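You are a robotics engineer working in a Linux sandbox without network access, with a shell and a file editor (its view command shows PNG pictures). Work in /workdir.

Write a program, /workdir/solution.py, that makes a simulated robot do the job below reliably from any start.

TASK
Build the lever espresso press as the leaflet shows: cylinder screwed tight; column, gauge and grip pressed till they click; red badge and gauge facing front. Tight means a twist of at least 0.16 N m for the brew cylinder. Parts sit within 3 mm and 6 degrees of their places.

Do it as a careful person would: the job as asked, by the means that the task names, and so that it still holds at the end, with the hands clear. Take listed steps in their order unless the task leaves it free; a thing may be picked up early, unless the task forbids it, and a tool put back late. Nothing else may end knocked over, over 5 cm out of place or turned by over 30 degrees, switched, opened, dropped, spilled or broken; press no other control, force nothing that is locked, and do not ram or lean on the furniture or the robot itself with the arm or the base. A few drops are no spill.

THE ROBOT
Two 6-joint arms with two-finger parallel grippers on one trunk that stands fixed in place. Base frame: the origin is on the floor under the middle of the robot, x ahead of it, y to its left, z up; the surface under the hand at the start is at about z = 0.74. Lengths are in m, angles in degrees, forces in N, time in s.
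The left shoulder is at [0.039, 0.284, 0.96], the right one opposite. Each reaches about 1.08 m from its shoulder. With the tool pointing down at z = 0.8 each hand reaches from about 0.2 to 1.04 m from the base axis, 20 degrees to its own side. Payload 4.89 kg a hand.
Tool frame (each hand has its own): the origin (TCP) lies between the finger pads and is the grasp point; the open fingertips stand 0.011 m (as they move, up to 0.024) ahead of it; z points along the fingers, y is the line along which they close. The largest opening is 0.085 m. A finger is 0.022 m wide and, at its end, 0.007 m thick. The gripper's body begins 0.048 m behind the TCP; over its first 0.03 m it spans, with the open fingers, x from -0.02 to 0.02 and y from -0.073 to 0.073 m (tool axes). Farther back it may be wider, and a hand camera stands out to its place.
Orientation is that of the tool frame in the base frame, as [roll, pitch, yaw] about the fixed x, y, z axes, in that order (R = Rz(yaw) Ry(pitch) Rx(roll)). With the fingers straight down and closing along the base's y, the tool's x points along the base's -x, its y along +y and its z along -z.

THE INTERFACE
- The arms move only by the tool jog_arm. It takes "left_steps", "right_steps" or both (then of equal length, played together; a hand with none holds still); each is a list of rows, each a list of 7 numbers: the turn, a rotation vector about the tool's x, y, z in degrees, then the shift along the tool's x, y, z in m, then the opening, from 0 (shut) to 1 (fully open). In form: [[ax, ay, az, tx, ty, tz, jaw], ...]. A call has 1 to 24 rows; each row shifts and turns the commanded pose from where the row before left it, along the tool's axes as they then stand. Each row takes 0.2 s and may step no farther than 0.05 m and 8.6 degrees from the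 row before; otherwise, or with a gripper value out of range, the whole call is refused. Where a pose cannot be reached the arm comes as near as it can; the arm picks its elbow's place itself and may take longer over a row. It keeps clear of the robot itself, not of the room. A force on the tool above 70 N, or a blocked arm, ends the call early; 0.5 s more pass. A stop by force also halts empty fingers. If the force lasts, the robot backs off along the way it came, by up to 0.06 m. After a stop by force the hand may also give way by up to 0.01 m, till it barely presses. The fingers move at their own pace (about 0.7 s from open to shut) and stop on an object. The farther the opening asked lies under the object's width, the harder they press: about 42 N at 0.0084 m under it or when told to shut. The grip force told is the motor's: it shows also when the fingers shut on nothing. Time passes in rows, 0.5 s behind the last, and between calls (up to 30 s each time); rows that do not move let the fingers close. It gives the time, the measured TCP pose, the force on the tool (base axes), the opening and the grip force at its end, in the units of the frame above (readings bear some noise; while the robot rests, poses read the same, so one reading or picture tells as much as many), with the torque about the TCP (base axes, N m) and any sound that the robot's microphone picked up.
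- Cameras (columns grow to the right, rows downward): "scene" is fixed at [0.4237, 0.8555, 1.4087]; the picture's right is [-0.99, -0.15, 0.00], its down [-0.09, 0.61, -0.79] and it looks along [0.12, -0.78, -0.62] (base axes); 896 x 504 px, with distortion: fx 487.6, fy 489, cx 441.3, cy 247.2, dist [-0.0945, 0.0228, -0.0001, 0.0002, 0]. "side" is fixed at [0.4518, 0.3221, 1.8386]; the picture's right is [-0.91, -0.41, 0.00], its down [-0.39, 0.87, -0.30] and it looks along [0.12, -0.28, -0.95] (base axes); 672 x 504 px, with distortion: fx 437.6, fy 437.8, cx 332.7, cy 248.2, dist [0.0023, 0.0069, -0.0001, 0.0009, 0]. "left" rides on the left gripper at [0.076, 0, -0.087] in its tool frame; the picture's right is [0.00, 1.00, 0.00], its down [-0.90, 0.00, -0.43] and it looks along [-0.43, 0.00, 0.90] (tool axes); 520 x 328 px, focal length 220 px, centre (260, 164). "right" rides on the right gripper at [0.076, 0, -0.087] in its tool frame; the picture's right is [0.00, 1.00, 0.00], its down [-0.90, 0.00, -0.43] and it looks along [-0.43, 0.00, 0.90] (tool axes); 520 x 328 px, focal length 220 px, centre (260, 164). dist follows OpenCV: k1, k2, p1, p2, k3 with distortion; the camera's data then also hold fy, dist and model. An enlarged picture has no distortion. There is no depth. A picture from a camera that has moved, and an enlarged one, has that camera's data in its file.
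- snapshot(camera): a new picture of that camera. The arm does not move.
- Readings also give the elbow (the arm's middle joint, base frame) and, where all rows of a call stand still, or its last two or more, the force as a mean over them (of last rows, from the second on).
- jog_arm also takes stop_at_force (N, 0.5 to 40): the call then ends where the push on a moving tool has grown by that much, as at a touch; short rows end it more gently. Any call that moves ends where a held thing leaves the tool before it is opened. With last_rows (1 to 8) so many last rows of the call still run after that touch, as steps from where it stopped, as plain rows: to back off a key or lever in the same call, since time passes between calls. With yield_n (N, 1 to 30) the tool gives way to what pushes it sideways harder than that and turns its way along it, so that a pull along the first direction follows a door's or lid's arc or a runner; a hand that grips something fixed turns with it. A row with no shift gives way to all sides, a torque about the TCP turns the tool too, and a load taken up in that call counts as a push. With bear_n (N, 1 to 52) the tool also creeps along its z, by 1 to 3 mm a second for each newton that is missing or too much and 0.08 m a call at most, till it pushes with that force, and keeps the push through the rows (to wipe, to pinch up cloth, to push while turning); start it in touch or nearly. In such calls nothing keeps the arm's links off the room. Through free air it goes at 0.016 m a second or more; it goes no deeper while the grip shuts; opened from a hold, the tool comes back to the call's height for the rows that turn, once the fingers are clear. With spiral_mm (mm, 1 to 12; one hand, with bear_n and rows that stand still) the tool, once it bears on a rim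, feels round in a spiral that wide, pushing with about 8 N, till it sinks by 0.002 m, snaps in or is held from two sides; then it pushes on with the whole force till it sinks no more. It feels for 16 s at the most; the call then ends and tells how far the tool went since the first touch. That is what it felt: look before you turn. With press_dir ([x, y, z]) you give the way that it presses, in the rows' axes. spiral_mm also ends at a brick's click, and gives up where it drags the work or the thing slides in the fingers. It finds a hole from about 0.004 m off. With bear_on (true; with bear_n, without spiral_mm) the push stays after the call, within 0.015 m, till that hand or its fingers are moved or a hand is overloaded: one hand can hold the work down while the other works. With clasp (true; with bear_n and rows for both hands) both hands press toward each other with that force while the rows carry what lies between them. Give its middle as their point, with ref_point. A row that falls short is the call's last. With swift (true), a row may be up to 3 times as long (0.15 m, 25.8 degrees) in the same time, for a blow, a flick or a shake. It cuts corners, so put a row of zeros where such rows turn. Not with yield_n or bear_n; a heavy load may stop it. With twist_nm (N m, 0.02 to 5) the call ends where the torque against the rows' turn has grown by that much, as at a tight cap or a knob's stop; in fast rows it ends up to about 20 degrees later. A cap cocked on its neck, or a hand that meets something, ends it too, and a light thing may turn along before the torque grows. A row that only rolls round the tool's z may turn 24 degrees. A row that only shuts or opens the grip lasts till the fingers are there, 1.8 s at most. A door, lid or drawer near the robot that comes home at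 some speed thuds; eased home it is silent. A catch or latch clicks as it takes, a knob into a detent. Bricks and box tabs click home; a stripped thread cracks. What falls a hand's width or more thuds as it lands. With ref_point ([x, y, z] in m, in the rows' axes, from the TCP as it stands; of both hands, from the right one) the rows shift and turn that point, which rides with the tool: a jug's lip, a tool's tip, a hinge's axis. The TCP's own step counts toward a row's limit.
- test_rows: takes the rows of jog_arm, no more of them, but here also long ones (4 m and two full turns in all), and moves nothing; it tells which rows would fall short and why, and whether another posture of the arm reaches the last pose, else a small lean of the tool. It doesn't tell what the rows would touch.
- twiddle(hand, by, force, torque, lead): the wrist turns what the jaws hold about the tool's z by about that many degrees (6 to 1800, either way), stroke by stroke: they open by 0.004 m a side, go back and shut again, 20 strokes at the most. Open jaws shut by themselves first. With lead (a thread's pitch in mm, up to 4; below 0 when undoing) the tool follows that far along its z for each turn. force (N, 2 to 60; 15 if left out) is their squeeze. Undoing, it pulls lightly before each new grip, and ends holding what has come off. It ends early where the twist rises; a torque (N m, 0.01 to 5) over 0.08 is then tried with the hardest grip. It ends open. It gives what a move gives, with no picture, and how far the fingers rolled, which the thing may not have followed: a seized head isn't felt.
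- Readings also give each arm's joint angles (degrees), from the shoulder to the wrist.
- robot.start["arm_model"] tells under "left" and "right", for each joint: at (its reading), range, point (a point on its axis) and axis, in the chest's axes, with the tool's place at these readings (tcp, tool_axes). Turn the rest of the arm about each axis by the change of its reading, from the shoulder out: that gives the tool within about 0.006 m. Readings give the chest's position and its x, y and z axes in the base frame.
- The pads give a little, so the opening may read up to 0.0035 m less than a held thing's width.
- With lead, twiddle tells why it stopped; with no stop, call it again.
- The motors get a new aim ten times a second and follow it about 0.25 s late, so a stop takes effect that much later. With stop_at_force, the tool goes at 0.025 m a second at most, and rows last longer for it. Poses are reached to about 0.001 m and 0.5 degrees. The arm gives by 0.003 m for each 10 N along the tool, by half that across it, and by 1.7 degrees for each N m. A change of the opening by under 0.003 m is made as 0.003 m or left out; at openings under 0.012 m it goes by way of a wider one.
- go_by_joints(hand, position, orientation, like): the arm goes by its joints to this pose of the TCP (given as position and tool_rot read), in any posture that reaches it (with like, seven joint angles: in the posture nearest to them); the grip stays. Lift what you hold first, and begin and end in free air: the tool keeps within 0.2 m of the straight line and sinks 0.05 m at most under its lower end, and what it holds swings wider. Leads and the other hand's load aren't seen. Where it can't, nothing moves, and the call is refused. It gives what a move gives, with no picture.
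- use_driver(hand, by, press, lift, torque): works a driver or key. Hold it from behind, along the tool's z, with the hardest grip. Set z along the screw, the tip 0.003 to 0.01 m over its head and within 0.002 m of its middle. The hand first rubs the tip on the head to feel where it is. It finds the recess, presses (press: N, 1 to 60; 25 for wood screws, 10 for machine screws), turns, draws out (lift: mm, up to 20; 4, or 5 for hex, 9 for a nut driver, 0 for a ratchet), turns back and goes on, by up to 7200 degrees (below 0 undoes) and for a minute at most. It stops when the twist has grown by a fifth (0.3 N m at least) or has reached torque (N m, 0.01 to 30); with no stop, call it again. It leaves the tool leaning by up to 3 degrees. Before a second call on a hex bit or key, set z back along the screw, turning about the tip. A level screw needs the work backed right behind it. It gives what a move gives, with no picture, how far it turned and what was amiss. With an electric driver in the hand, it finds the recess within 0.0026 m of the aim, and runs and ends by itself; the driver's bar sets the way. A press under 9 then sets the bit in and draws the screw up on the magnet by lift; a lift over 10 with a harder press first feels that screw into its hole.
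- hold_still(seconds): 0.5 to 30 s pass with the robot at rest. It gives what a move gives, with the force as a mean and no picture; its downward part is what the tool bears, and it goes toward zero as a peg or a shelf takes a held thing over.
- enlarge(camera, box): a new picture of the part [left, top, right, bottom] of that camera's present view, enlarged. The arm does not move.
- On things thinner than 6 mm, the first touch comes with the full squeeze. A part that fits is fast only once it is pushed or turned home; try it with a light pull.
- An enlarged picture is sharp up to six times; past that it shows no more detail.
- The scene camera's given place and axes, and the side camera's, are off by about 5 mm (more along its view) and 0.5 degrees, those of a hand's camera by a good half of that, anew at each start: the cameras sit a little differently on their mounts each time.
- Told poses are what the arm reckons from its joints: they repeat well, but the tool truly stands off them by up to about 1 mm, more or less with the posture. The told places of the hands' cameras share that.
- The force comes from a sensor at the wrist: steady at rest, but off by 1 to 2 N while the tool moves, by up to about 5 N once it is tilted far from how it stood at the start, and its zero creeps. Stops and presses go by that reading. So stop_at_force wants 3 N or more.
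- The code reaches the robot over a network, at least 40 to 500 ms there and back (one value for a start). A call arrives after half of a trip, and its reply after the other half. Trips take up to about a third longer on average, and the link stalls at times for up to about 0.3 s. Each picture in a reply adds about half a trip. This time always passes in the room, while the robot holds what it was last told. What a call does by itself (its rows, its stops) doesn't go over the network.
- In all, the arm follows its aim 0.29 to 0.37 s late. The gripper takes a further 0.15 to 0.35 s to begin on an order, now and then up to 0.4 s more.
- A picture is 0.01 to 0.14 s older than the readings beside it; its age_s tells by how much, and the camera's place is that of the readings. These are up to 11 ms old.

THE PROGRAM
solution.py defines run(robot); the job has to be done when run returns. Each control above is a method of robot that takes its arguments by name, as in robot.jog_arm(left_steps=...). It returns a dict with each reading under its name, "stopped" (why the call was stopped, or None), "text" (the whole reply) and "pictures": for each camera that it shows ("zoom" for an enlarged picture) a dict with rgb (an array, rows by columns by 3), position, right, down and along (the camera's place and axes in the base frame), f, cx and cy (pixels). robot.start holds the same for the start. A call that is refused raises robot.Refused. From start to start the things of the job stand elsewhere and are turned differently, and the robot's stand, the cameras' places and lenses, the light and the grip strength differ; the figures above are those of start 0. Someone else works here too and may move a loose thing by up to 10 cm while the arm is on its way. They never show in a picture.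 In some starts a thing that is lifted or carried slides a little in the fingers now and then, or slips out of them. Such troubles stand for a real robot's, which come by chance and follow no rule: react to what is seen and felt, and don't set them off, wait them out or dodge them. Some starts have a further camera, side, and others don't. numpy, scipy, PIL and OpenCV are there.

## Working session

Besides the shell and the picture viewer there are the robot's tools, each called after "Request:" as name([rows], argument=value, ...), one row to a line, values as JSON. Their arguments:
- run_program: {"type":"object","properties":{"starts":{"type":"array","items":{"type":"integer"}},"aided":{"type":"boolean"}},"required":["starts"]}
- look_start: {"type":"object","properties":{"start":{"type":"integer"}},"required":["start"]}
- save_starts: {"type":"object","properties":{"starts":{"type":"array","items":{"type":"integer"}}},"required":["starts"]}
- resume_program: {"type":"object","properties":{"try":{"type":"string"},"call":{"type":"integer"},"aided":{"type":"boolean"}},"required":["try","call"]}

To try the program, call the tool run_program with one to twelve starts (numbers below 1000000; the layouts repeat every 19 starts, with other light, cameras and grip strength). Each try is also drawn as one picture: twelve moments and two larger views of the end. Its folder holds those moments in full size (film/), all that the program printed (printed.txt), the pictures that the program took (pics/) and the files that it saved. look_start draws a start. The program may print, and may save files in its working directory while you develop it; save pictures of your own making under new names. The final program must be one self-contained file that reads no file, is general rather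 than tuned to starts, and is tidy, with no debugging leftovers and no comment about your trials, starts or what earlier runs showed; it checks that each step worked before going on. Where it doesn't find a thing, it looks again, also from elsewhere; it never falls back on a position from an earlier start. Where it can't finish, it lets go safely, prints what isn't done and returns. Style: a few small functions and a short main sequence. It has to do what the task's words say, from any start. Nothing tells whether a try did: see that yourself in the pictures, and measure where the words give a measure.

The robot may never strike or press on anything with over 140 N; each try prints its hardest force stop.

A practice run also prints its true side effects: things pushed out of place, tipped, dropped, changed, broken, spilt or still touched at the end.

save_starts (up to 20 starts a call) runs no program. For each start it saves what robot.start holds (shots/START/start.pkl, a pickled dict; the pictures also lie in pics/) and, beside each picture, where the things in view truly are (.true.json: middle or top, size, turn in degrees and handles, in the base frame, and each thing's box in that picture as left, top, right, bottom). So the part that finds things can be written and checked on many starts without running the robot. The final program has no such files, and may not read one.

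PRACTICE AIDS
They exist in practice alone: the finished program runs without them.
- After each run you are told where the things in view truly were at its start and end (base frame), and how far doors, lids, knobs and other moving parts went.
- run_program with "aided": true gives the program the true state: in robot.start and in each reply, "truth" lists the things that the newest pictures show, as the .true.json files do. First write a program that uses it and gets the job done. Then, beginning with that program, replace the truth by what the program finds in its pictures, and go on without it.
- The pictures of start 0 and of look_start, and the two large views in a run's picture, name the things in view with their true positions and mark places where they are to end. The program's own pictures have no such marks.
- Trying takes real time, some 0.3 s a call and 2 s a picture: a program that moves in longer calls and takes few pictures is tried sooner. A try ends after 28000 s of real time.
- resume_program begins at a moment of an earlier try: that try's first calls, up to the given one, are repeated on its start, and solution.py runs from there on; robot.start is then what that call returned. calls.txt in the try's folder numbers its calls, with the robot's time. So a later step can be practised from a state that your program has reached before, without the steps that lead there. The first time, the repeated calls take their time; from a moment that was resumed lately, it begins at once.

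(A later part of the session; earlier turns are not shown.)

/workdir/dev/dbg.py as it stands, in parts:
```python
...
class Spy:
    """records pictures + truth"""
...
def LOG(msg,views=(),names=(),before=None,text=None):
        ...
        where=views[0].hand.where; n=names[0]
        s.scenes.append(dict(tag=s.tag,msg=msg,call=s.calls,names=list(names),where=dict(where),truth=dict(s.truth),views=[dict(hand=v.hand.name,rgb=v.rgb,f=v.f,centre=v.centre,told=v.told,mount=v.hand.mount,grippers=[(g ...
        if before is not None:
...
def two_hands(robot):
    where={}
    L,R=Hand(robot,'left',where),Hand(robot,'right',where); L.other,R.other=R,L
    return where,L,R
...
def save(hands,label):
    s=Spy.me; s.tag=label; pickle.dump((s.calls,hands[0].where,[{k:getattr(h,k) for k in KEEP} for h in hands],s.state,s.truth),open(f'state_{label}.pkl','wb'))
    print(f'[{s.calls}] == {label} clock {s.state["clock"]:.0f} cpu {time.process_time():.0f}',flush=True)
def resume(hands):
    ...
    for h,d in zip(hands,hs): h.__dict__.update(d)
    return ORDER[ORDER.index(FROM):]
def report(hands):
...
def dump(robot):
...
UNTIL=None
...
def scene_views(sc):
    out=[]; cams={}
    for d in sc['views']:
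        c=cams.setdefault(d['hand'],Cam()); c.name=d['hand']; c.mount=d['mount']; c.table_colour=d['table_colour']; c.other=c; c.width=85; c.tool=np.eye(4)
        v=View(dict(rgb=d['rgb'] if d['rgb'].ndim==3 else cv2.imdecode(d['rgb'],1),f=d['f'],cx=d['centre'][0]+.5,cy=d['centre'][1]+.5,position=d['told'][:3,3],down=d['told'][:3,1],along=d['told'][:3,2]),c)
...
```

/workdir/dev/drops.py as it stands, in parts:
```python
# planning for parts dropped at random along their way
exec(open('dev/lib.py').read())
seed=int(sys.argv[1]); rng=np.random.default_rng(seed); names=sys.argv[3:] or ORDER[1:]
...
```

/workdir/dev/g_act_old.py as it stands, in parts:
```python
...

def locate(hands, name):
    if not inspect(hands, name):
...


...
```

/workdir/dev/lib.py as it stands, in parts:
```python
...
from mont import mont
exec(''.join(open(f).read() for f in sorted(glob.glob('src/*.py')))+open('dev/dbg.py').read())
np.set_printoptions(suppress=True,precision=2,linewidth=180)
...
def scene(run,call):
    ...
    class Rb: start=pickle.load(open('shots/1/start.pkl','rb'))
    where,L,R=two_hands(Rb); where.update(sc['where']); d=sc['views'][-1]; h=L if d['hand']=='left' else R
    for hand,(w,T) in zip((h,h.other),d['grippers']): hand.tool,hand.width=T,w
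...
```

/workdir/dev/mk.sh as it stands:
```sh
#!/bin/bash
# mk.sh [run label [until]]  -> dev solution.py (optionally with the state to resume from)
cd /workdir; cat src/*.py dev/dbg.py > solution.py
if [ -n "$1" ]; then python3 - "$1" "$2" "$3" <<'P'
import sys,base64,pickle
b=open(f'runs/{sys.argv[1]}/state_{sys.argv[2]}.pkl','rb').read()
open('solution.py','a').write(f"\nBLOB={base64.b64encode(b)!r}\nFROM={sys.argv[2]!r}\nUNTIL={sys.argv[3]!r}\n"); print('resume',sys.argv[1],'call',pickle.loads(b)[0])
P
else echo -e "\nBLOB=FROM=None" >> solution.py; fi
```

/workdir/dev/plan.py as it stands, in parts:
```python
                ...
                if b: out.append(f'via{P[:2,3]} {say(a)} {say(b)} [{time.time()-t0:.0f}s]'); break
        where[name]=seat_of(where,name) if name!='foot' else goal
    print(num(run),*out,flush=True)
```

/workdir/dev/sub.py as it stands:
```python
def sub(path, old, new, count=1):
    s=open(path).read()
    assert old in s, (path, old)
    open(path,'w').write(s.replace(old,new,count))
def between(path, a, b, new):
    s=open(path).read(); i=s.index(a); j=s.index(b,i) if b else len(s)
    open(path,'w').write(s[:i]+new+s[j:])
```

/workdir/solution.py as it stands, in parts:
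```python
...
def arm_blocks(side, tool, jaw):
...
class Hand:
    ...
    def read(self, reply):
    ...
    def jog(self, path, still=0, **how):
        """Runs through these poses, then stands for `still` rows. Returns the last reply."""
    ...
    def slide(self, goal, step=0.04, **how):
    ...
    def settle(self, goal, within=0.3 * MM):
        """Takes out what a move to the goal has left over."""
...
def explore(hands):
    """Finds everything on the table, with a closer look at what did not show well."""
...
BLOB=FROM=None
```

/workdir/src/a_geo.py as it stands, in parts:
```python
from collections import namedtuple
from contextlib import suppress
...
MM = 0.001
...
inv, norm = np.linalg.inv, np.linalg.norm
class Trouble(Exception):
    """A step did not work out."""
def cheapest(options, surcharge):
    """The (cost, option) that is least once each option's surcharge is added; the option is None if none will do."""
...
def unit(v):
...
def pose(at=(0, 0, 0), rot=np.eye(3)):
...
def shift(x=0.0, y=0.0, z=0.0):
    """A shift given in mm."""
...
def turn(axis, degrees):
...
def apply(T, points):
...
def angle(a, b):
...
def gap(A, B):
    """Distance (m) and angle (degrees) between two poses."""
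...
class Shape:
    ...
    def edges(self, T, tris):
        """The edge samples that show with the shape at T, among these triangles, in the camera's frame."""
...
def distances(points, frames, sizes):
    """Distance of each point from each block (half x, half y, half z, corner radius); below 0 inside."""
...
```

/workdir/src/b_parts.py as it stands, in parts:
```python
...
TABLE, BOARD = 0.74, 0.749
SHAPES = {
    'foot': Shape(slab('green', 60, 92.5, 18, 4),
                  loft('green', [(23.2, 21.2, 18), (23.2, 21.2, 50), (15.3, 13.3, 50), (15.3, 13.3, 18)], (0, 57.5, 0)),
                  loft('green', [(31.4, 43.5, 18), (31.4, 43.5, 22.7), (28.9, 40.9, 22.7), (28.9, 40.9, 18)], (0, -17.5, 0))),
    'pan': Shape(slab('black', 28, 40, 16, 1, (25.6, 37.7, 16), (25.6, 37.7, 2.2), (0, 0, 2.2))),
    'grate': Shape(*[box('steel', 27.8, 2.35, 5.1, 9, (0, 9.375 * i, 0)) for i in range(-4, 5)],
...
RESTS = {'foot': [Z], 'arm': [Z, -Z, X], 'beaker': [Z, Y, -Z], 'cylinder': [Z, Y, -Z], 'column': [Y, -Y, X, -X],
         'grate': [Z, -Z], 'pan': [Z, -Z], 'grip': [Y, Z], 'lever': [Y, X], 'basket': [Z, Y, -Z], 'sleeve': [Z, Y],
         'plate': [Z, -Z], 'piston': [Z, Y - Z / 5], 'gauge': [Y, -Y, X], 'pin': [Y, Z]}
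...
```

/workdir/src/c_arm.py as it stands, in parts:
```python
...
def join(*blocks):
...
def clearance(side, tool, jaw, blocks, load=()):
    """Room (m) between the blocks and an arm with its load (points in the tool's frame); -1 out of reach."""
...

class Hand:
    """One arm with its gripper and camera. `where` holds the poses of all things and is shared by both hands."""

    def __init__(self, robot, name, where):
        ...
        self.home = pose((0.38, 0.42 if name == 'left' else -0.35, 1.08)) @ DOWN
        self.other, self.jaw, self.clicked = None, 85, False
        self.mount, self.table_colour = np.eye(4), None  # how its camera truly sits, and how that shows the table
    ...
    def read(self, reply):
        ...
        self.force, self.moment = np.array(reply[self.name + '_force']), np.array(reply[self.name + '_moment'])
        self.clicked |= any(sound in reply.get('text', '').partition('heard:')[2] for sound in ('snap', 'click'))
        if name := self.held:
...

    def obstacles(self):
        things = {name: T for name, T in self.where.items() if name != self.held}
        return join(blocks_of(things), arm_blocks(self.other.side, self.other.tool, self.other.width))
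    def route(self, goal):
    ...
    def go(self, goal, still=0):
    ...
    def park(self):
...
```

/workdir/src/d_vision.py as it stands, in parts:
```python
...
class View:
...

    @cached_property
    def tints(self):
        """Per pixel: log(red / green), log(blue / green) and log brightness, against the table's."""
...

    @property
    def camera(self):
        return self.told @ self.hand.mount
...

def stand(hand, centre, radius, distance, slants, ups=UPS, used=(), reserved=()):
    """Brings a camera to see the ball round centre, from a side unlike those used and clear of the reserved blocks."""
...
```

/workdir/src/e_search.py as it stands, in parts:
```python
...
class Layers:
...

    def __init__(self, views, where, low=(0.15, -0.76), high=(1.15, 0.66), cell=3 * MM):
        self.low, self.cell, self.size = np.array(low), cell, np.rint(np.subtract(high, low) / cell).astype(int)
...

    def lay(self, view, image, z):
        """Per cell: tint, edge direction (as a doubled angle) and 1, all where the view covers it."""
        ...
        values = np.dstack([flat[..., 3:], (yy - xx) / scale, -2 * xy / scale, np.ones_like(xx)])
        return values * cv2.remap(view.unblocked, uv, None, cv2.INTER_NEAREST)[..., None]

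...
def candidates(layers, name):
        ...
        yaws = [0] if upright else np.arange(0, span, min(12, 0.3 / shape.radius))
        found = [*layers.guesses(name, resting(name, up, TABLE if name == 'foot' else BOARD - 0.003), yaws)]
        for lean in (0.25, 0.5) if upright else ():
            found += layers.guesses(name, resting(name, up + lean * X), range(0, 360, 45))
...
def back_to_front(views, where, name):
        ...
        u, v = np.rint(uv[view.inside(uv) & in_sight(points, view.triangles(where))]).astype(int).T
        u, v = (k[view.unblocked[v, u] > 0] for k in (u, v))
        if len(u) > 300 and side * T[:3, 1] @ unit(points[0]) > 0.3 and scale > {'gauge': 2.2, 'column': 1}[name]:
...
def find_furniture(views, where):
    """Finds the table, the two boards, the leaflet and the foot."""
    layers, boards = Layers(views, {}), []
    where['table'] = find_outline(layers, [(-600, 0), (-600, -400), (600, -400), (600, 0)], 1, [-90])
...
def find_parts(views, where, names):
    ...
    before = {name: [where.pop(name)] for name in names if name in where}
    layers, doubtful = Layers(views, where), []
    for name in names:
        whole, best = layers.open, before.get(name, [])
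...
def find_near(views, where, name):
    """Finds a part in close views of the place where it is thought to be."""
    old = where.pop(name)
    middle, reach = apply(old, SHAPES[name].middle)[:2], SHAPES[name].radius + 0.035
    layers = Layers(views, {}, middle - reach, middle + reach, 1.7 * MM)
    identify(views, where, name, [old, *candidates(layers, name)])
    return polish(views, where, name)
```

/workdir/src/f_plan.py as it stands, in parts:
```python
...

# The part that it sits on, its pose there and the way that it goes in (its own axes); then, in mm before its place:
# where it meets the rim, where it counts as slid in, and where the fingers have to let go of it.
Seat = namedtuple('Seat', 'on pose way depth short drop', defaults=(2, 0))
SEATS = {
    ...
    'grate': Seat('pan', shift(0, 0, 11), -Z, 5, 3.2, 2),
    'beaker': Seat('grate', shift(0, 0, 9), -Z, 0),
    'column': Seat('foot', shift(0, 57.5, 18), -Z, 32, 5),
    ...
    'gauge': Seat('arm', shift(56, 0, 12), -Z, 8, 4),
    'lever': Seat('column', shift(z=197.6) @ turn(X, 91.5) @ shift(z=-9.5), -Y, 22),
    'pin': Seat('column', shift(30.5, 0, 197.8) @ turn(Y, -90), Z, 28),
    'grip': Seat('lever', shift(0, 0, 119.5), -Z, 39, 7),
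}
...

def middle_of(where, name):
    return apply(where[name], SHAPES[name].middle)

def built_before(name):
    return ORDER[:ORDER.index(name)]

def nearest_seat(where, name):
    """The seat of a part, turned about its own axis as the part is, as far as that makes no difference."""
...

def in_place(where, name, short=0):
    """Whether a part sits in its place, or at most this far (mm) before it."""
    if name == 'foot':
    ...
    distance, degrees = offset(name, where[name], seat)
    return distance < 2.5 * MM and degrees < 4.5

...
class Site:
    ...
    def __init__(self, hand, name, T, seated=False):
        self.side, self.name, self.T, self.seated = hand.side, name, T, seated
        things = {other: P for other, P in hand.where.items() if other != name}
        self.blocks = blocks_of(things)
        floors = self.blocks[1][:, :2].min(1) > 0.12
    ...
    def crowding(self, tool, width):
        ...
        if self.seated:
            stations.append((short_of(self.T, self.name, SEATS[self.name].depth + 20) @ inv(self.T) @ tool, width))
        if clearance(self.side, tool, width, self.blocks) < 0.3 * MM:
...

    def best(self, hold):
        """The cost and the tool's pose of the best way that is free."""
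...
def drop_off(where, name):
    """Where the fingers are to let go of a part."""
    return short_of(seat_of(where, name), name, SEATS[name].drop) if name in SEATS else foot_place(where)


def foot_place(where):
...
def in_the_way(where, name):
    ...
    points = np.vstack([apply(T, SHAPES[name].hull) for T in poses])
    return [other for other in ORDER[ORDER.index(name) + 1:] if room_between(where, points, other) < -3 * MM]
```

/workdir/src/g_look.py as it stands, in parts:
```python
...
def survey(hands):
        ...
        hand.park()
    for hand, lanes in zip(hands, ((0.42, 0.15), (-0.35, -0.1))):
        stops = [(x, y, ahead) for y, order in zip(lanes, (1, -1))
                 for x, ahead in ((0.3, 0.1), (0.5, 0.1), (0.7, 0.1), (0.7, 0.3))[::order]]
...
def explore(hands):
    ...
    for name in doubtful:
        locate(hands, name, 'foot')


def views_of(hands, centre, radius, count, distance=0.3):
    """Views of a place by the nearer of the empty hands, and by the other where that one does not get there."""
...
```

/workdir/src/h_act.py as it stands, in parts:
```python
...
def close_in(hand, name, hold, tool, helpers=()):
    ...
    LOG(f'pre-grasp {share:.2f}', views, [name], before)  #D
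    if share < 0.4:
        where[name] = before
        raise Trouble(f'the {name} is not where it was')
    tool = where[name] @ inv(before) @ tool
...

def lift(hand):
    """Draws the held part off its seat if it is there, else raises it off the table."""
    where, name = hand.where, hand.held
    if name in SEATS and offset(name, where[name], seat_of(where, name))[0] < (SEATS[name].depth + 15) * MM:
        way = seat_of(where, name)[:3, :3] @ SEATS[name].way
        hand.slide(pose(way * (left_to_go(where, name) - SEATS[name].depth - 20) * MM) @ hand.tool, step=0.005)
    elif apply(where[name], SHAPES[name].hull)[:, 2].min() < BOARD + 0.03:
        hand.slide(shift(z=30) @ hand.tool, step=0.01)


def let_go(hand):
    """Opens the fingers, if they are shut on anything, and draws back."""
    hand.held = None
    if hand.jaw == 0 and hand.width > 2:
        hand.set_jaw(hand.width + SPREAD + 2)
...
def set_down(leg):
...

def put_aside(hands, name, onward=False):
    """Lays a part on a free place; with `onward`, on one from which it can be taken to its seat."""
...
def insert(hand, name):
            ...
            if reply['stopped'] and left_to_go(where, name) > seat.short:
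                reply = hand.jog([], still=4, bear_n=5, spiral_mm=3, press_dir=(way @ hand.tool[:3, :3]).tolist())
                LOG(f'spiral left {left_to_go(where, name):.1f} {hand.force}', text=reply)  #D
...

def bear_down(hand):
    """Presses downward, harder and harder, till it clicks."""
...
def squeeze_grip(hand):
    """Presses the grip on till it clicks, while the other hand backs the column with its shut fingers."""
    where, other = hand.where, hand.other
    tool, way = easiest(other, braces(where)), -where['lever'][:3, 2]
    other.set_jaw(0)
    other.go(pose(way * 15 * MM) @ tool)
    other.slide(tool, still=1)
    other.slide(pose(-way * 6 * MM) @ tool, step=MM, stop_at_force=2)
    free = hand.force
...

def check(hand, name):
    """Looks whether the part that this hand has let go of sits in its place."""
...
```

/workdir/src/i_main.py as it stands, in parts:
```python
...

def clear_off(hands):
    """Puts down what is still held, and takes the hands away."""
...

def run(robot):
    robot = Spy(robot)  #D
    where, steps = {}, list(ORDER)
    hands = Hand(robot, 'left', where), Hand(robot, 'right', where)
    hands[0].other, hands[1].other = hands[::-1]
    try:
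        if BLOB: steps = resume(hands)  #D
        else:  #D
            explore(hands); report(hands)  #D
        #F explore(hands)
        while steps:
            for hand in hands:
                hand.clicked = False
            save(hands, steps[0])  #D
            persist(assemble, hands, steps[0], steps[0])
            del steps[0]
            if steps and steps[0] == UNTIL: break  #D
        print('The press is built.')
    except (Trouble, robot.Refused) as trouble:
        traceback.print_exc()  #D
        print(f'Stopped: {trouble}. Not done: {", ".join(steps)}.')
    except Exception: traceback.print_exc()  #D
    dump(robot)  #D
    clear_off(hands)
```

```bash
cd /workdir; export OMP_NUM_THREADS=1 OPENBLAS_NUM_THREADS=1; cat > /tmp/ed.py <<'P'
import sys; sys.path.insert(0,'dev')
from sub import *
sub('src/a_geo.py','from collections import namedtuple','from collections import Counter, namedtuple')
# ---- arms
f='src/c_arm.py'
sub(f,'''class Hand:
    """One arm with its gripper and camera. `where` holds the poses of all things and is shared by both hands."""
''','''class Scene(dict):
    """The poses of all things by name; the parts that are built in; whether the next one has clicked or come tight."""

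    def __init__(self):
        super().__init__()
        self.built, self.fast = [], False


class Hand:
    """One arm with its gripper and camera. Both hands share one scene, `where`."""
''')
sub(f,"self.other, self.jaw, self.clicked = None, 85, False","self.other, self.jaw = None, 85")
sub(f,"self.clicked |= any(sound in reply.get('text', '').partition('heard:')[2] for sound in ('snap', 'click'))",
      "self.where.fast |= any(sound in reply.get('text', '').partition('heard:')[2] for sound in ('snap', 'click'))")
sub(f,'''    def obstacles(self):
        things = {name: T for name, T in self.where.items() if name != self.held}''','''    def obstacles(self, but=None):
        things = {name: T for name, T in self.where.items() if name not in (self.held, but)}''')
# ---- vision
f='src/d_vision.py'
between(f,"    @cached_property\n    def unblocked","    @property\n    def camera",'''    def unblocked(self, where):
        """1 for the pixels that lie well off these things, the grippers and the picture's border, else 0."""
        mask = np.ones(self.rgb.shape[:2], np.uint8)
        for corners in self.pixels(self.triangles(where)).clip(-5000, 5000).astype(np.int32):
            cv2.fillConvexPoly(mask, corners, 0)
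        return cv2.erode(mask, np.ones((13, 13)), borderValue=0)

''')
between(f,"def stand(",None,'''def stand(hand, centre, radius, distance, slants, ups=UPS, used=(), reserved=(), name=None):
    """Brings a camera to see the ball round centre, and in it as much as may be of the named part.

    It looks from a side unlike those used, and keeps clear of the reserved blocks.
    """
    blocks, others = join(hand.obstacles(), *reserved), hand.obstacles(but=name)
    skin = apply(hand.where[name], SHAPES[name].skin[:24]) if name else None
    options = []
    for ray in (turn(Z, a)[:3, :3] @ turn(Y, s)[:3, 2] for a, s in product(range(0, 360, 30), slants)):
        if distances(centre + np.linspace(radius + 0.02, 0.8 * distance, 12)[:, None] * ray, *blocks).min() < 0.005:
            continue
        base = 0.004 * (sum(max(38 - angle(ray, other), 0) ** 2 for other in used) + max(20 - angle(ray, Z), 0) ** 2)
        if name:
            sights = np.linspace(skin, centre + ray * distance, 30)[1:-6]
            base += 3 * (distances(sights.reshape(-1, 3), *others).min(0) < -MM).reshape(len(sights), -1).any(0).mean()
        for scale, up in product((1, 0.8, 1.25), ups):
            T = aim(centre + ray * distance * scale, centre, up)
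            way, degrees = gap(hand.tool, T)
            options.append((base + way + 0.004 * (degrees + angle(T[:3, 2], -Z)) + 2 * abs(scale - 1), T))

    def hindrance(T):
        return 0 if clearance(hand.side, T, hand.width, blocks) > 0.02 and hand.route(T) else np.inf
    best = cheapest(options, hindrance)[1]
    if best is not None:
        hand.go(best, still=2)
    return best is not None


def look(hand, centre, radius, count, distance, slants=(25, 38, 12), ups=UPS, name=None):
    """Views of the ball round centre from `count` different sides, as far as the hand gets there."""
    views = []
    while len(views) < count and stand(hand, centre, radius, distance, slants, ups,
                                       [view.told[:3, 3] - centre for view in views], name=name):
        views.append(shoot(hand, centre, radius))
    return views
''')
# ---- search
f='src/e_search.py'
between(f,"    def __init__(self, views, where, low","    def lay(",'''    def __init__(self, views, low=(0.15, -0.76), high=(1.15, 0.66), cell=3 * MM):
        self.low, self.cell, self.size = np.array(low), cell, np.rint(np.subtract(high, low) / cell).astype(int)
        self.levels, self.tints, self.edges, self.maps = TABLE + np.arange(0, 0.081, 2.6 * cell), [], [], {}
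        self.open, where = np.ones(self.size, bool), views[0].hand.where
        press = {name: where[name] for name in where.built[1:]}
        images = [cv2.GaussianBlur(np.dstack([view.image, view.tints]), (0, 0), view.f * cell) for view in views]
        masks = [view.unblocked(press) for view in views]
        for z in self.levels:
            total = sum(self.lay(*picture, z) for picture in zip(views, images, masks))
            mean = (total[..., :5] / np.maximum(total[..., 5:], 1)).astype(np.float32)
            self.tints.append(mean[..., :3])
            self.edges.append(cv2.GaussianBlur(mean[..., 3:], (0, 0), 0.7))
            self.open &= total[..., 5] + (z > TABLE) > 0
        on_foot = where.built and 'foot' in where and self.outline(apply(where['foot'], SHAPES['foot'].hull)).any()
        self.floors = (BOARD - 0.003, TABLE + 0.018)[:1 + bool(on_foot)]

''')
sub(f,"def lay(self, view, image, z)","def lay(self, view, image, mask, z)")
sub(f,"cv2.remap(view.unblocked, uv","cv2.remap(mask, uv")
sub(f,"u, v = (k[view.unblocked[v, u] > 0] for k in (u, v))","u, v = np.array([u, v])[:, view.unblocked({})[v, u] > 0]")
sub(f,'''        found = [*layers.guesses(name, resting(name, up, TABLE if name == 'foot' else BOARD - 0.003), yaws)]
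''','''        found = [guess for height in ([TABLE] if name == 'foot' else layers.floors)
                 for guess in layers.guesses(name, resting(name, up, height), yaws)]
''')
sub(f,"layers, boards = Layers(views, {}), []","layers, boards = Layers(views), []")
sub(f,'''    layers, doubtful = Layers(views, where), []
''','''    layers, doubtful = Layers(views), []
    for name in set(where) - set(where.built):
        layers.erase(name, where[name])
''')
sub(f,'''    old = where.pop(name)
    middle, reach = apply(old, SHAPES[name].middle)[:2], SHAPES[name].radius + 0.035
    layers = Layers(views, {}, middle - reach, middle + reach, 1.7 * MM)
    identify(views, where, name, [old, *candidates(layers, name)])
''','''    middle, reach = middle_of(where, name)[:2], SHAPES[name].radius + 0.035
    layers = Layers(views, middle - reach, middle + reach, 1.7 * MM)
    identify(views, where, name, [where[name], *candidates(layers, name)])
''')
# ---- plan
f='src/f_plan.py'
sub(f,"'lever': Seat('column', shift(z=197.6) @ turn(X, 91.5) @ shift(z=-9.5), -Y, 22),","'lever': Seat('column', shift(z=197.3) @ turn(X, 91.6) @ shift(z=-9), unit(-Y - 0.05 * Z), 22),")
sub(f,"shift(30.5, 0, 197.8)","shift(30.8, 0, 197.1)")
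sub(f,"'grip': Seat('lever', shift(0, 0, 119.5), -Z, 39, 7)","'grip': Seat('lever', shift(0, 0, 118.2), -Z, 40, 7)")
between(f,"def built_before","def nearest_seat",'''def loose_parts(where, but=None):
    return [name for name in ORDER if name not in (*where.built, but)]


''')
sub(f,"return [other for other in ORDER[ORDER.index(name) + 1:] if room_between(where, points, other) < -3 * MM]",
      "return [other for other in loose_parts(where, name) if room_between(where, points, other) < -3 * MM]")
# ---- look
f='src/g_look.py'
sub(f,'''    for hand, lanes in zip(hands, ((0.42, 0.15), (-0.35, -0.1))):
        stops''','''    for hand in (hand for hand in hands if not hand.held):
        lanes = (0.42, 0.15) if hand.side > 0 else (-0.35, -0.1)
        stops''')
sub(f,"locate(hands, name, 'foot')","locate(hands, name)")
between(f,"def views_of",None,'''def views_of(hands, centre, radius, count, distance, slants=(25, 38, 12), name=None):
    """Views of a place by the nearer of the empty hands, and by the other where that one does not get there."""
    views = []
    for hand in sorted(hands, key=lambda hand: abs(centre[1] - 0.3 * hand.side)):
        if len(views) < count and not hand.held:
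            if not hand.other.held:
                hand.other.park()
            views += look(hand, centre, radius, count - len(views), distance, slants, name=name)
    return views


def inspect(hands, name):
    """Looks for a part close to where it is thought to be. Tells whether it showed."""
    where = hands[0].where
    before, count = where[name], 3 if name in ('pin', 'grip') else 2
    views = views_of(hands, middle_of(where, name), SHAPES[name].radius + 0.012, count, 0.3, (25, 38, 12, 55), name)
    share, colours = find_near(views, where, name) if views else (0, 0)
    LOG(f'inspect {share:.2f} {colours:.2f}', views, [name], before)  #D
    if share < 0.5:
        where[name] = before
    return share >= 0.5


def locate(hands, name):
    """Finds a part where it was seen last, else round there, else anywhere on the table."""
    where = hands[0].where
    centre = middle_of(where, name) * (1, 1, 0) + Z * BOARD
    if inspect(hands, name):
        return
    unheld = set(loose_parts(where)) - {hand.held for hand in hands}
    for radius in (0.17, None, 0.25, None):
        views = views_of(hands, centre, radius, 3, 0.38) if radius else survey(hands)
        if views:
            find_parts(views, where, [other for other in RESTS if other == name or (not radius and other in unheld)])
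            LOG('wide', views, [name])  #D
            if inspect(hands, name):
                return
    raise Trouble(f'the {name} was not found')


def locate_press(hands):
    """Finds the foot anew; what has been built on it has moved with it."""
    where = hands[0].where
    before = where['foot']
    try:
        locate(hands, 'foot')
    except Trouble:
        where['foot'] = before
        raise
    where.update({name: where['foot'] @ inv(before) @ where[name] for name in where.built[1:]})


def regard(hand):
    """Measures anew how the held part sits in the fingers."""
    where, name = hand.where, hand.held
    before, centre, radius = where[name], middle_of(where, name), SHAPES[name].radius + 0.02
    views = look(hand.other, centre, radius, 2, 0.3, (70, 58, 45), name=name) + [shoot(hand, centre, radius)]
    starts = [hand.tool @ shift(z=z) @ turn(Y, a) @ hand.grasp for z in (0, 10) for a in range(-45, 46, 15)]
    best_fit(views, where, name, starts)
    share = polish(views, where, name)[0]
    LOG(f'regard {share:.2f}', views, [name], before)  #D
    if share < 0.45:
        where[name] = before
    hand.grasp = inv(hand.tool) @ where[name]


def fit_both(views, where, name, reaches):
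    """Fits a part and the press, which can only slide on the table. Tells whether both showed as they should."""
    before, press = dict(where), [other for other in where.built if other != name]
    groups, doubts = [[name], press], [(3, 3, 3, 3, 3, 3), (0.01, 0.01, 0.3, 0.5, 0.5, 0.02)]
    if name == 'grip':  # the lever has play in its fork
        groups, doubts = [*groups, [press.pop(press.index('lever'))]], [*doubts, (0.1, 0.5, 1.5, 0.5, 1, 0.5)]
    shares = fit(views, where, groups, reaches, doubts, (0.15, 0.5))[0]
    LOG(f'fit {shares}', views, [name, *where.built], before[name])  #D
    if min(shares[:2]) < 0.4 or back_to_front(views, where, name):
        where.update(before)
        return False
    return True
''')
P
python3 /tmp/ed.py; grep -n "step\b\|clicked\|built_before" src/h_act.py src/i_main.py | cut -c1-140 | head -50
```

```text
src/h_act.py:18:    if not hand.slide(tool, step=0.006, stop_at_force=6, still=1)['stopped']:
src/h_act.py:36:        hand.slide(pose(way * (left_to_go(where, name) - SEATS[name].depth - 20) * MM) @ hand.tool, step=0.005)
src/h_act.py:38:        hand.slide(shift(z=30) @ hand.tool, step=0.01)
src/h_act.py:46:    hand.slide(hand.tool @ shift(z=-40), step=0.015)
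src/h_act.py:67:    leg.hand.slide(shift(z=-6) @ leg.end, step=0.005, stop_at_force=12 if leg.hand.held == 'foot' else 5)
src/h_act.py:71:def find(hands, name, step):
src/h_act.py:76:    locate(hands, name, step)
src/h_act.py:90:def clear_away(hands, name, step):
src/h_act.py:91:    find(hands, name, step)
src/h_act.py:121:def persist(job, hands, name, step, tries=8):
src/h_act.py:127:            if attempt and step != 'foot':
src/h_act.py:128:                locate_press(hands, step)
src/h_act.py:129:            return job(hands, name, step)
src/h_act.py:147:        LOG(f'line up {shares}', views, [name, *built_before(name)], before[name])  #D
src/h_act.py:157:        hand.slide(goal, step=0.01, still=2)
src/h_act.py:167:    for stop, step in ((max(seat.depth - 5, end), 1), (seat.short + 4, 4), (end, 1)):
src/h_act.py:170:            reply = hand.slide(pose(way * distance * MM) @ hand.tool, step * MM, stop_at_force=3 + step / 2, still=1)
src/h_act.py:186:        if not hand.clicked:
src/h_act.py:210:    hand.slide(shift(z=-8) @ tool, step=0.004, stop_at_force=4)
src/h_act.py:215:def stroke(hand, middle, degrees, step, torque):
src/h_act.py:219:    hand.slide(start, step=0.015, still=1)
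src/h_act.py:225:    reply = hand.jog([hand.tool @ turn(Z, a) for a in np.arange(step, degrees + 0.1, step)], bear_n=4, twist_nm=torque)
src/h_act.py:265:    other.slide(pose(-way * 6 * MM) @ tool, step=MM, stop_at_force=2)
src/h_act.py:268:        if not hand.clicked and (free - hand.force) @ way < 52:
src/h_act.py:273:    other.slide(pose(way * 20 * MM) @ other.tool, step=0.005)
src/h_act.py:283:    LOG(f'check {shares}', views, [name, *built_before(name)], nearest_seat(where, name))  #D
src/h_act.py:305:def assemble(hands, name, step):
src/h_act.py:306:    """Does what is left to do of one step of the leaflet, and makes sure of it."""
src/h_act.py:308:    find(hands, name, step)
src/h_act.py:312:    unpressed = name in ('gauge', 'grip') and not any(hand.clicked for hand in hands)
src/h_act.py:316:    if name == 'column' and not any(hand.clicked for hand in hands):
src/h_act.py:320:    if name in ('column', 'gauge', 'grip') and not any(hand.clicked for hand in hands):
src/h_act.py:321:        raise Trouble(f'the {name} has not clicked')
src/i_main.py:11:                hand.slide(pose(Z * (TABLE - hand.tool[2, 3])) @ hand.tool, step=0.01, stop_at_force=8)
src/i_main.py:30:                hand.clicked = False
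```

```bash
cd /workdir; export OMP_NUM_THREADS=1 OPENBLAS_NUM_THREADS=1; cat > /tmp/ed.py <<'P'
import sys; sys.path.insert(0,'dev')
from sub import *
f='src/f_plan.py'
sub(f,"@ shift(z=-9), unit(-Y - 0.05 * Z), 22),","@ shift(z=-9.5), unit(-Y - 0.07 * Z), 22),")
sub(f,'''# The part that it sits on, its pose there and the way that it goes in (its own axes); then, in mm before its place:
# where it meets the rim, where it counts as slid in, and where the fingers have to let go of it.
Seat = namedtuple('Seat', 'on pose way depth short drop', defaults=(2, 0))''','''# The part that it sits on, its pose there and the way that it goes in (its own axes); then, in mm before its place:
# where it meets the rim, where it counts as slid in and where the fingers let go; how far before the rim it is lined up.
Seat = namedtuple('Seat', 'on pose way depth short drop hover', defaults=(2, 0, 20))''')
sub(f,"Seat('grate', shift(0, 0, 9), -Z, 0)","Seat('grate', shift(0, 0, 9), -Z, 0, hover=8)")
sub(f,'''def middle_of(''','''def hovering(seat, name):
    return short_of(seat, name, SEATS[name].depth + SEATS[name].hover)


def middle_of(''')
sub(f,'''        self.side, self.name, self.T, self.seated = hand.side, name, T, seated
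''','''        self.side, self.name, self.T, self.seated = hand.side, name, T, seated
        self.least = -1.5 if seated and hand.held else 0.3  # mm of room; a measured grasp gets the benefit of the doubt
''')
between(f,"            stations.append((short_of","    def best(self",'''            stations.append((hovering(self.T, self.name) @ inv(self.T) @ tool, width))
        if clearance(self.side, tool, width, self.blocks) < self.least * MM:
            return np.inf
        room = min(clearance(self.side, T, jaw, self.loose) for T, jaw in stations) / MM
        return max(6 - room, 0) ** 2 * (0.02 if self.seated else 0.08) if room > self.least else np.inf

''')
f='src/h_act.py'
sub(f,"    if share < 0.4:\n        where[name] = before\n        raise Trouble(f'the {name} is not where it was')","    if share < 0.4 or back_to_front(views, where, name):\n        where[name] = before\n        raise Trouble(f'the {name} is not where it was')")
between(f,"def lift(","def let_go",'''def lift(hand):
    """Draws the held part off its seat if it is there, else raises it off the table."""
    where, name, seat = hand.where, hand.held, SEATS.get(hand.held)
    if seat and seat.on in where.built and in_place(where, name, seat.depth + seat.hover, 4):
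        way = seat_of(where, name)[:3, :3] @ seat.way
        hand.slide(pose(way * (left_to_go(where, name) - seat.depth - seat.hover) * MM) @ hand.tool, step=0.005)
    elif apply(where[name], SHAPES[name].hull)[:, 2].min() < BOARD + 0.03:
        hand.slide(shift(z=30) @ hand.tool, step=0.01)


''')
between(f,"def find(","def put_aside",'''def find(hands, name):
    """Brings what is known of a part up to date, whether it lies loose or is held; any other part is put down."""
    for hand in hands:
        if hand.held == name:
            return regard(hand)
        if hand.held:
            clear_away(hands, hand.held)
    locate(hands, name)


''')
between(f,"def clear_away(","def bear_down",'''def clear_away(hands, name):
    find(hands, name)
    if not put_aside(hands, name):
        raise Trouble(f'the {name} is in the way')


def take(hands, name):
    """Gets a part into a hand, held so that it can go to its place. Makes room first where that is needed."""
    where = hands[0].where
    for _ in range(4):
        if legs := plan(hands, name, drop_off(where, name), name in SEATS):
            return fetch(legs, name)
        if not put_aside(hands, name, onward=True):
            points = apply(where[name], SHAPES[name].hull)
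            room, neighbour = min([(room_between(where, points, other), other) for other in loose_parts(where, name)],
                                  default=(1, None))
            if room > 0.04:
                break
            clear_away(hands, neighbour)
        find(hands, name)
    raise Trouble(f'no way to handle the {name}')


def draw_back(hands):
    """Gets the hands, and what they hold, out of touch with other things."""
    for hand in sorted(hands, key=lambda hand: bool(hand.held)):
        with suppress(Trouble):
            if hand.held and not hand.where.fast:
                lift(hand)
            elif hand.jaw < hand.width - 2 or -0.5 < clearance(hand.side, hand.tool, hand.width, hand.obstacles()) < 0.012:
                let_go(hand)


# ---------------------------------------------------------------- putting parts in

def line_up(hand, name, end):
    """Brings the held part just before its seat, by what both cameras show of the two."""
    where, seat, watcher = hand.where, SEATS[name], hand.other
    hand.go(hovering(short_of(end @ hand.grasp, name, -seat.drop), name) @ inv(hand.grasp), still=2)
    reserved = [arm_blocks(hand.side, end @ shift(z=-back), hand.width) for back in (0, 40)]
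    stand(watcher, mouth(where, name), 0.05, 0.24, (70, 58), reserved=reserved)
    for reaches in ((6, 3, 1.5, 0.8), (2, 1, 0.6), (2, 1, 0.6)):
        views = [shoot(hand, mouth(where, name), 0.06), shoot(watcher, mouth(where, name), 0.045)]
        if not fit_both(views, where, name, reaches):
            raise Trouble(f'the {name} or its seat is not where it should be')
        hand.grasp = inv(hand.tool) @ where[name]
        end = short_of(nearest_seat(where, name), name, seat.drop) @ inv(hand.grasp)
        if clearance(hand.side, end, hand.width, hand.obstacles()) < -1.5 * MM:
            raise Trouble(f'the {name} has slid too far in the fingers')
        goal = short_of(nearest_seat(where, name), name, seat.depth + 4) @ inv(hand.grasp)
        done = gap(hand.tool, goal)[0] < 2 * MM
        hand.slide(goal, step=0.01, still=2)
        hand.settle(goal)
        if done:
            return


def insert(hand, name):
    """Slides the held part in, slowly at both ends; where it catches, feels for the hole."""
    where, seat = hand.where, SEATS[name]
    way, end, caught = seat_of(where, name)[:3, :3] @ seat.way, seat.drop or -2, np.inf
    while True:
        for stop, step in ((max(seat.depth - 5, end), 1), (seat.short + 4, 4), (end, 1)):
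            goal = pose(way * (left_to_go(where, name) - stop) * MM) @ hand.tool
            if left_to_go(where, name) > stop + 1 and hand.slide(goal, step * MM, stop_at_force=3 + step / 2, still=1)['stopped']:
                break
        LOG(f'advance left {left_to_go(where, name):.1f} {hand.force}')  #D
        before, caught = caught, left_to_go(where, name)
        if caught <= seat.short:
            return
        if caught > before - 1.5:
            if name == 'pin' and 12 < caught < 21:  # it is through the fork's cheek, so the lever lies amiss
                where.built.remove('lever')
            raise Trouble(f'the {name} did not go in')
        reply = hand.jog([], still=4, bear_n=5, spiral_mm=3, press_dir=(way @ hand.tool[:3, :3]).tolist())
        LOG(f'spiral left {left_to_go(where, name):.1f} {hand.force}', text=reply)  #D


''')
sub(f,"reply = hand.jog([], still=4, bear_n=5, spiral_mm=3","reply = hand.jog([], still=4, bear_n=5, spiral_mm=3")
sub(f,"        if not hand.clicked:\n","        if not hand.where.fast:\n")
sub(f,"    let_go(hand)\n\n\ndef move_both","    hand.where.fast = True\n    let_go(hand)\n\n\ndef move_both")
sub(f,'''    where, other = hand.where, hand.other
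    tool, way''','''    where, other = hand.where, hand.other
    x, y, _ = apply(inv(where['column']), middle_of(where, 'grip'))
    straight = where['column'] @ turn(Z, np.degrees(np.arctan(x / y))) @ inv(where['column'])
    hand.slide(straight @ hand.tool, step=MM, still=1)
    where['lever'] = straight @ where['lever']
    tool, way''')
sub(f,"if not hand.clicked and (free","if not where.fast and (free")
between(f,"def check(",None,'''def sits_right(views, where, name):
    where[name] = nearest_seat(where, name)
    return fit_both(views, where, name, (5, 3, 1.5, 0.8)) and in_place(where, name)


def check(hand, name):
    """Looks whether the part that this hand has let go of sits in its place."""
    where = hand.where
    centre, radius = apply(seat_of(where, name), SHAPES[name].middle), SHAPES[name].radius + 0.02
    views = [shoot(hand, centre, radius), *look(hand.other, centre, radius, 1, 0.24, (70, 58, 45), name=name)]
    LOG('check')  #D
    if not sits_right(views, where, name):
        raise Trouble(f'the {name} does not sit right')
    if name == 'column':
        where[name] = seat_of(where, name)


def bring(hands, name):
    """Takes a part and puts it into its place."""
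    leg = take(hands, name)
    hand = leg.hand
    if name == 'foot':
        set_down(leg)
        return locate(hands, name)
    line_up(hand, name, leg.end)
    insert(hand, name)
    if name == 'lever':  # against the back of the fork, where the holes meet
        hand.slide(pose(hand.where[name][:3, 2] * -4 * MM) @ hand.tool, step=0.5 * MM, stop_at_force=2.5, still=1)
        LOG(f'backed {apply(inv(seat_of(hand.where, name)), hand.where[name][:3, 3]) / MM} {hand.force}')  #D
    if name == 'gauge':
        bear_down(hand)
    if name == 'grip':
        squeeze_grip(hand)
    let_go(hand)


def assemble(hands, name):
    """Does what is left to do of one step of the leaflet, and makes sure of it."""
    where = hands[0].where
    find(hands, name)
    if not where.fast:
        for other in in_the_way(where, name):
            clear_away(hands, other)
            find(hands, name)
        there = name not in ('gauge', 'lever', 'grip') and in_place(where, name, {'column': 5, 'cylinder': 6}.get(name, 0))
        if not there or any(hand.held for hand in hands):
            bring(hands, name)
    hand = min(hands, key=lambda hand: norm(hand.tool[:3, 3] - middle_of(where, name)))
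    if name in ('column', 'cylinder') and not where.fast:
        (press_column if name == 'column' else screw)(hand)
    if name in ('column', 'gauge', 'grip') and not where.fast:
        raise Trouble(f'the {name} has not clicked')
    if name != 'foot':
        check(hand, name)
    where.built.append(name)
    where.fast = False
''')
sub('src/f_plan.py','''def in_place(where, name, short=0):
    """Whether a part sits in its place, or at most this far (mm) before it."""''','''def in_place(where, name, short=0, slack=1):
    """Whether a part sits in its place, or at most this far (mm) before it."""''')
sub('src/f_plan.py',"return distance < 2.5 * MM and degrees < 4.5","return distance < 2.5 * MM * slack and degrees < 4.5 * slack")
f='src/i_main.py'
sub(f,'''def clear_off(''','''def build_up_to(hands, last, tries=8):
    """Does the steps that are open up to this one. After trouble it begins anew from what is seen then."""
    where = hands[0].where
    for attempt in range(tries):
        try:
            if attempt:
                draw_back(hands)
            if attempt and where.built:
                locate_press(hands)
            for name in ORDER[:ORDER.index(last) + 1]:
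                if name not in where.built:
                    assemble(hands, name)
            return
        except Trouble as trouble:
            print(f'Trouble: {trouble}.')
    raise Trouble(f'gave up after {tries} tries')


def review_beaker(hands):
    """Looks again at the beaker, which only stands there, and opens its step anew if it has been knocked."""
    where = hands[0].where
    views = views_of(hands, middle_of(where, 'beaker'), 0.06, 2, 0.24, (70, 58), 'beaker')
    if views and not sits_right(views, where, 'beaker'):
        where.built.remove('beaker')


def clear_off(''')
between(f,"def run(robot)",None,'''def run(robot):
    robot = Spy(robot)  #D
    where = Scene()
    hands = Hand(robot, 'left', where), Hand(robot, 'right', where)
    hands[0].other, hands[1].other = hands[::-1]
    try:
        if BLOB: resume(hands)  #D
        else:  #D
            explore(hands); report(hands)  #D
        #F explore(hands)
        for name in ORDER:
            if name == UNTIL: raise Trouble('until')  #D
            if name not in where.built: save(hands, name)  #D
            build_up_to(hands, name)
        save(hands, 'review')  #D
        review_beaker(hands)
        build_up_to(hands, ORDER[-1])
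        print('The press is built.')
    except (Trouble, robot.Refused) as trouble:
        if str(trouble) != 'until': traceback.print_exc()  #D
        print(f'Stopped: {trouble}. Not done: {", ".join(loose_parts(where)) or "the last look at the beaker"}.')
    except Exception: traceback.print_exc()  #D
    dump(robot)  #D
    clear_off(hands)
''')
sub('src/a_geo.py','from collections import Counter, namedtuple','from collections import namedtuple')
f='dev/dbg.py'
sub(f,"    where={}\n","    where=Scene()\n")
sub(f,"pickle.dump((s.calls,hands[0].where,","pickle.dump((s.calls,dict(hands[0].where),")
sub(f,"    return ORDER[ORDER.index(FROM):]","    hands[0].where.built=ORDER[:ORDER.index(FROM)] if FROM in ORDER else list(ORDER)\n    if 'SETUP' in globals(): SETUP(hands)")
sub(f,"names=list(names),where=dict(where)","names=list(names),built=list(where.built),where=dict(where)")
sub(f,"c.other=c; c.width=85","c.where=W; c.other=c; c.width=85")
sub(f,"    out=[]; cams={}\n","    out=[]; cams={}; W=Scene(); W.update(sc['where']); W.built=sc.get('built',ORDER[:ORDER.index(sc['tag'])] if sc['tag'] in ORDER else []); sc['where']=W\n")
sub('dev/lib.py',"where.update(sc['where']); d=","where.update(sc['where']); where.built=sc.get('built',ORDER[:ORDER.index(sc['tag'])] if sc['tag'] in ORDER else []); d=")
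sub('dev/drops.py',"else foot_place(where)\n","else foot_place(where)\n    where.built=ORDER[:ORDER.index(name)]\n")
sub('dev/plan.py',"else goal\n","else goal\n        where.built.append(name)\n")
sub('dev/mk.sh','cat src/*.py dev/dbg.py > solution.py','cat src/*.py dev/dbg.py $EXTRA > solution.py')
P
python3 /tmp/ed.py; bash dev/mk.sh; python3 -c "import ast;ast.parse(open('solution.py').read())"; (timeout 500 python3 dev/plan.py 0 > /tmp/p0.txt 2>&1 &  timeout 500 python3 dev/plan.py 1 > /tmp/p1.txt 2>&1; wait); cat /tmp/p0.txt /tmp/p1.txt | cut -c1-220
```

```text
19 beak:r(45,45) colu:l(47,45) bask:l(26,0) gaug:r(22,38)l(37,0)
21 foot under ['piston'] beak:l(44,45) colu:l(17,38)r(52,15)[8s] pist:r(21,51)l(54,0)
23 colu:l(3,35)r(55,15)[11s] gaug:r(7,53)l(52,0)[8s]
25 colu:l(20,33)r(42,0)[11s]
27 colu:l(2,39)r(51,0)[8s]
29 beak:l(45,45) colu:l(4,35)r(55,15)[7s] gaug:r(8,53)l(52,0)[7s]
12 colu:l(52,45) bask:l(23,0)
14 colu:l(48,45) gaug:r(0,45)l(45,0)[7s]
16 colu:l(2,35)r(55,0)[10s] gaug:r(1,45)l(45,15)[14s]
18 beak:l(44,45) colu:l(19,48)r(56,15)[9s]
1 colu:l(30,28)r(47,15)
22 colu:l(4,42)r(48,0)[8s] plat:NONE via[ 0.49 -0.2 ] r(2,30) r(0,0) [1s] gaug:r(4,45)l(45,0)[7s]
24 beak:l(46,45) colu:l(66,30) gaug:r(1,46)l(44,0)[15s]
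26 colu:l(41,45) pist:r(2,51)l(54,0) gaug:r(1,45)l(45,0)[11s]
28 beak:l(44,45) colu:l(51,45) pist:r(1,51)l(54,0)
11 beak:l(44,45) colu:l(17,38)r(52,15)[16s] plat:l(30,0) gaug:r(0,45)l(45,0)[28s]
13 colu:l(3,35)r(55,0)[7s] pist:r(27,51)l(54,0) gaug:r(29,66)
15 colu:l(52,45) bask:r(5,53)l(52,90) gaug:r(0,46)l(44,0)[20s]
17 beak:l(43,45) colu:l(50,45)
```

```bash
cd /workdir; python3 - <<'P'
import sys; sys.path.insert(0,'dev')
from sub import *
sub('src/h_act.py',"    LOG('check')  #D\n","")
sub('src/g_look.py',"LOG(f'fit {shares}'","LOG(f'{\"check\" if reaches[0] == 5 else \"line up\"} {shares}'")
P
bash dev/mk.sh
```

```text
(no output)
```

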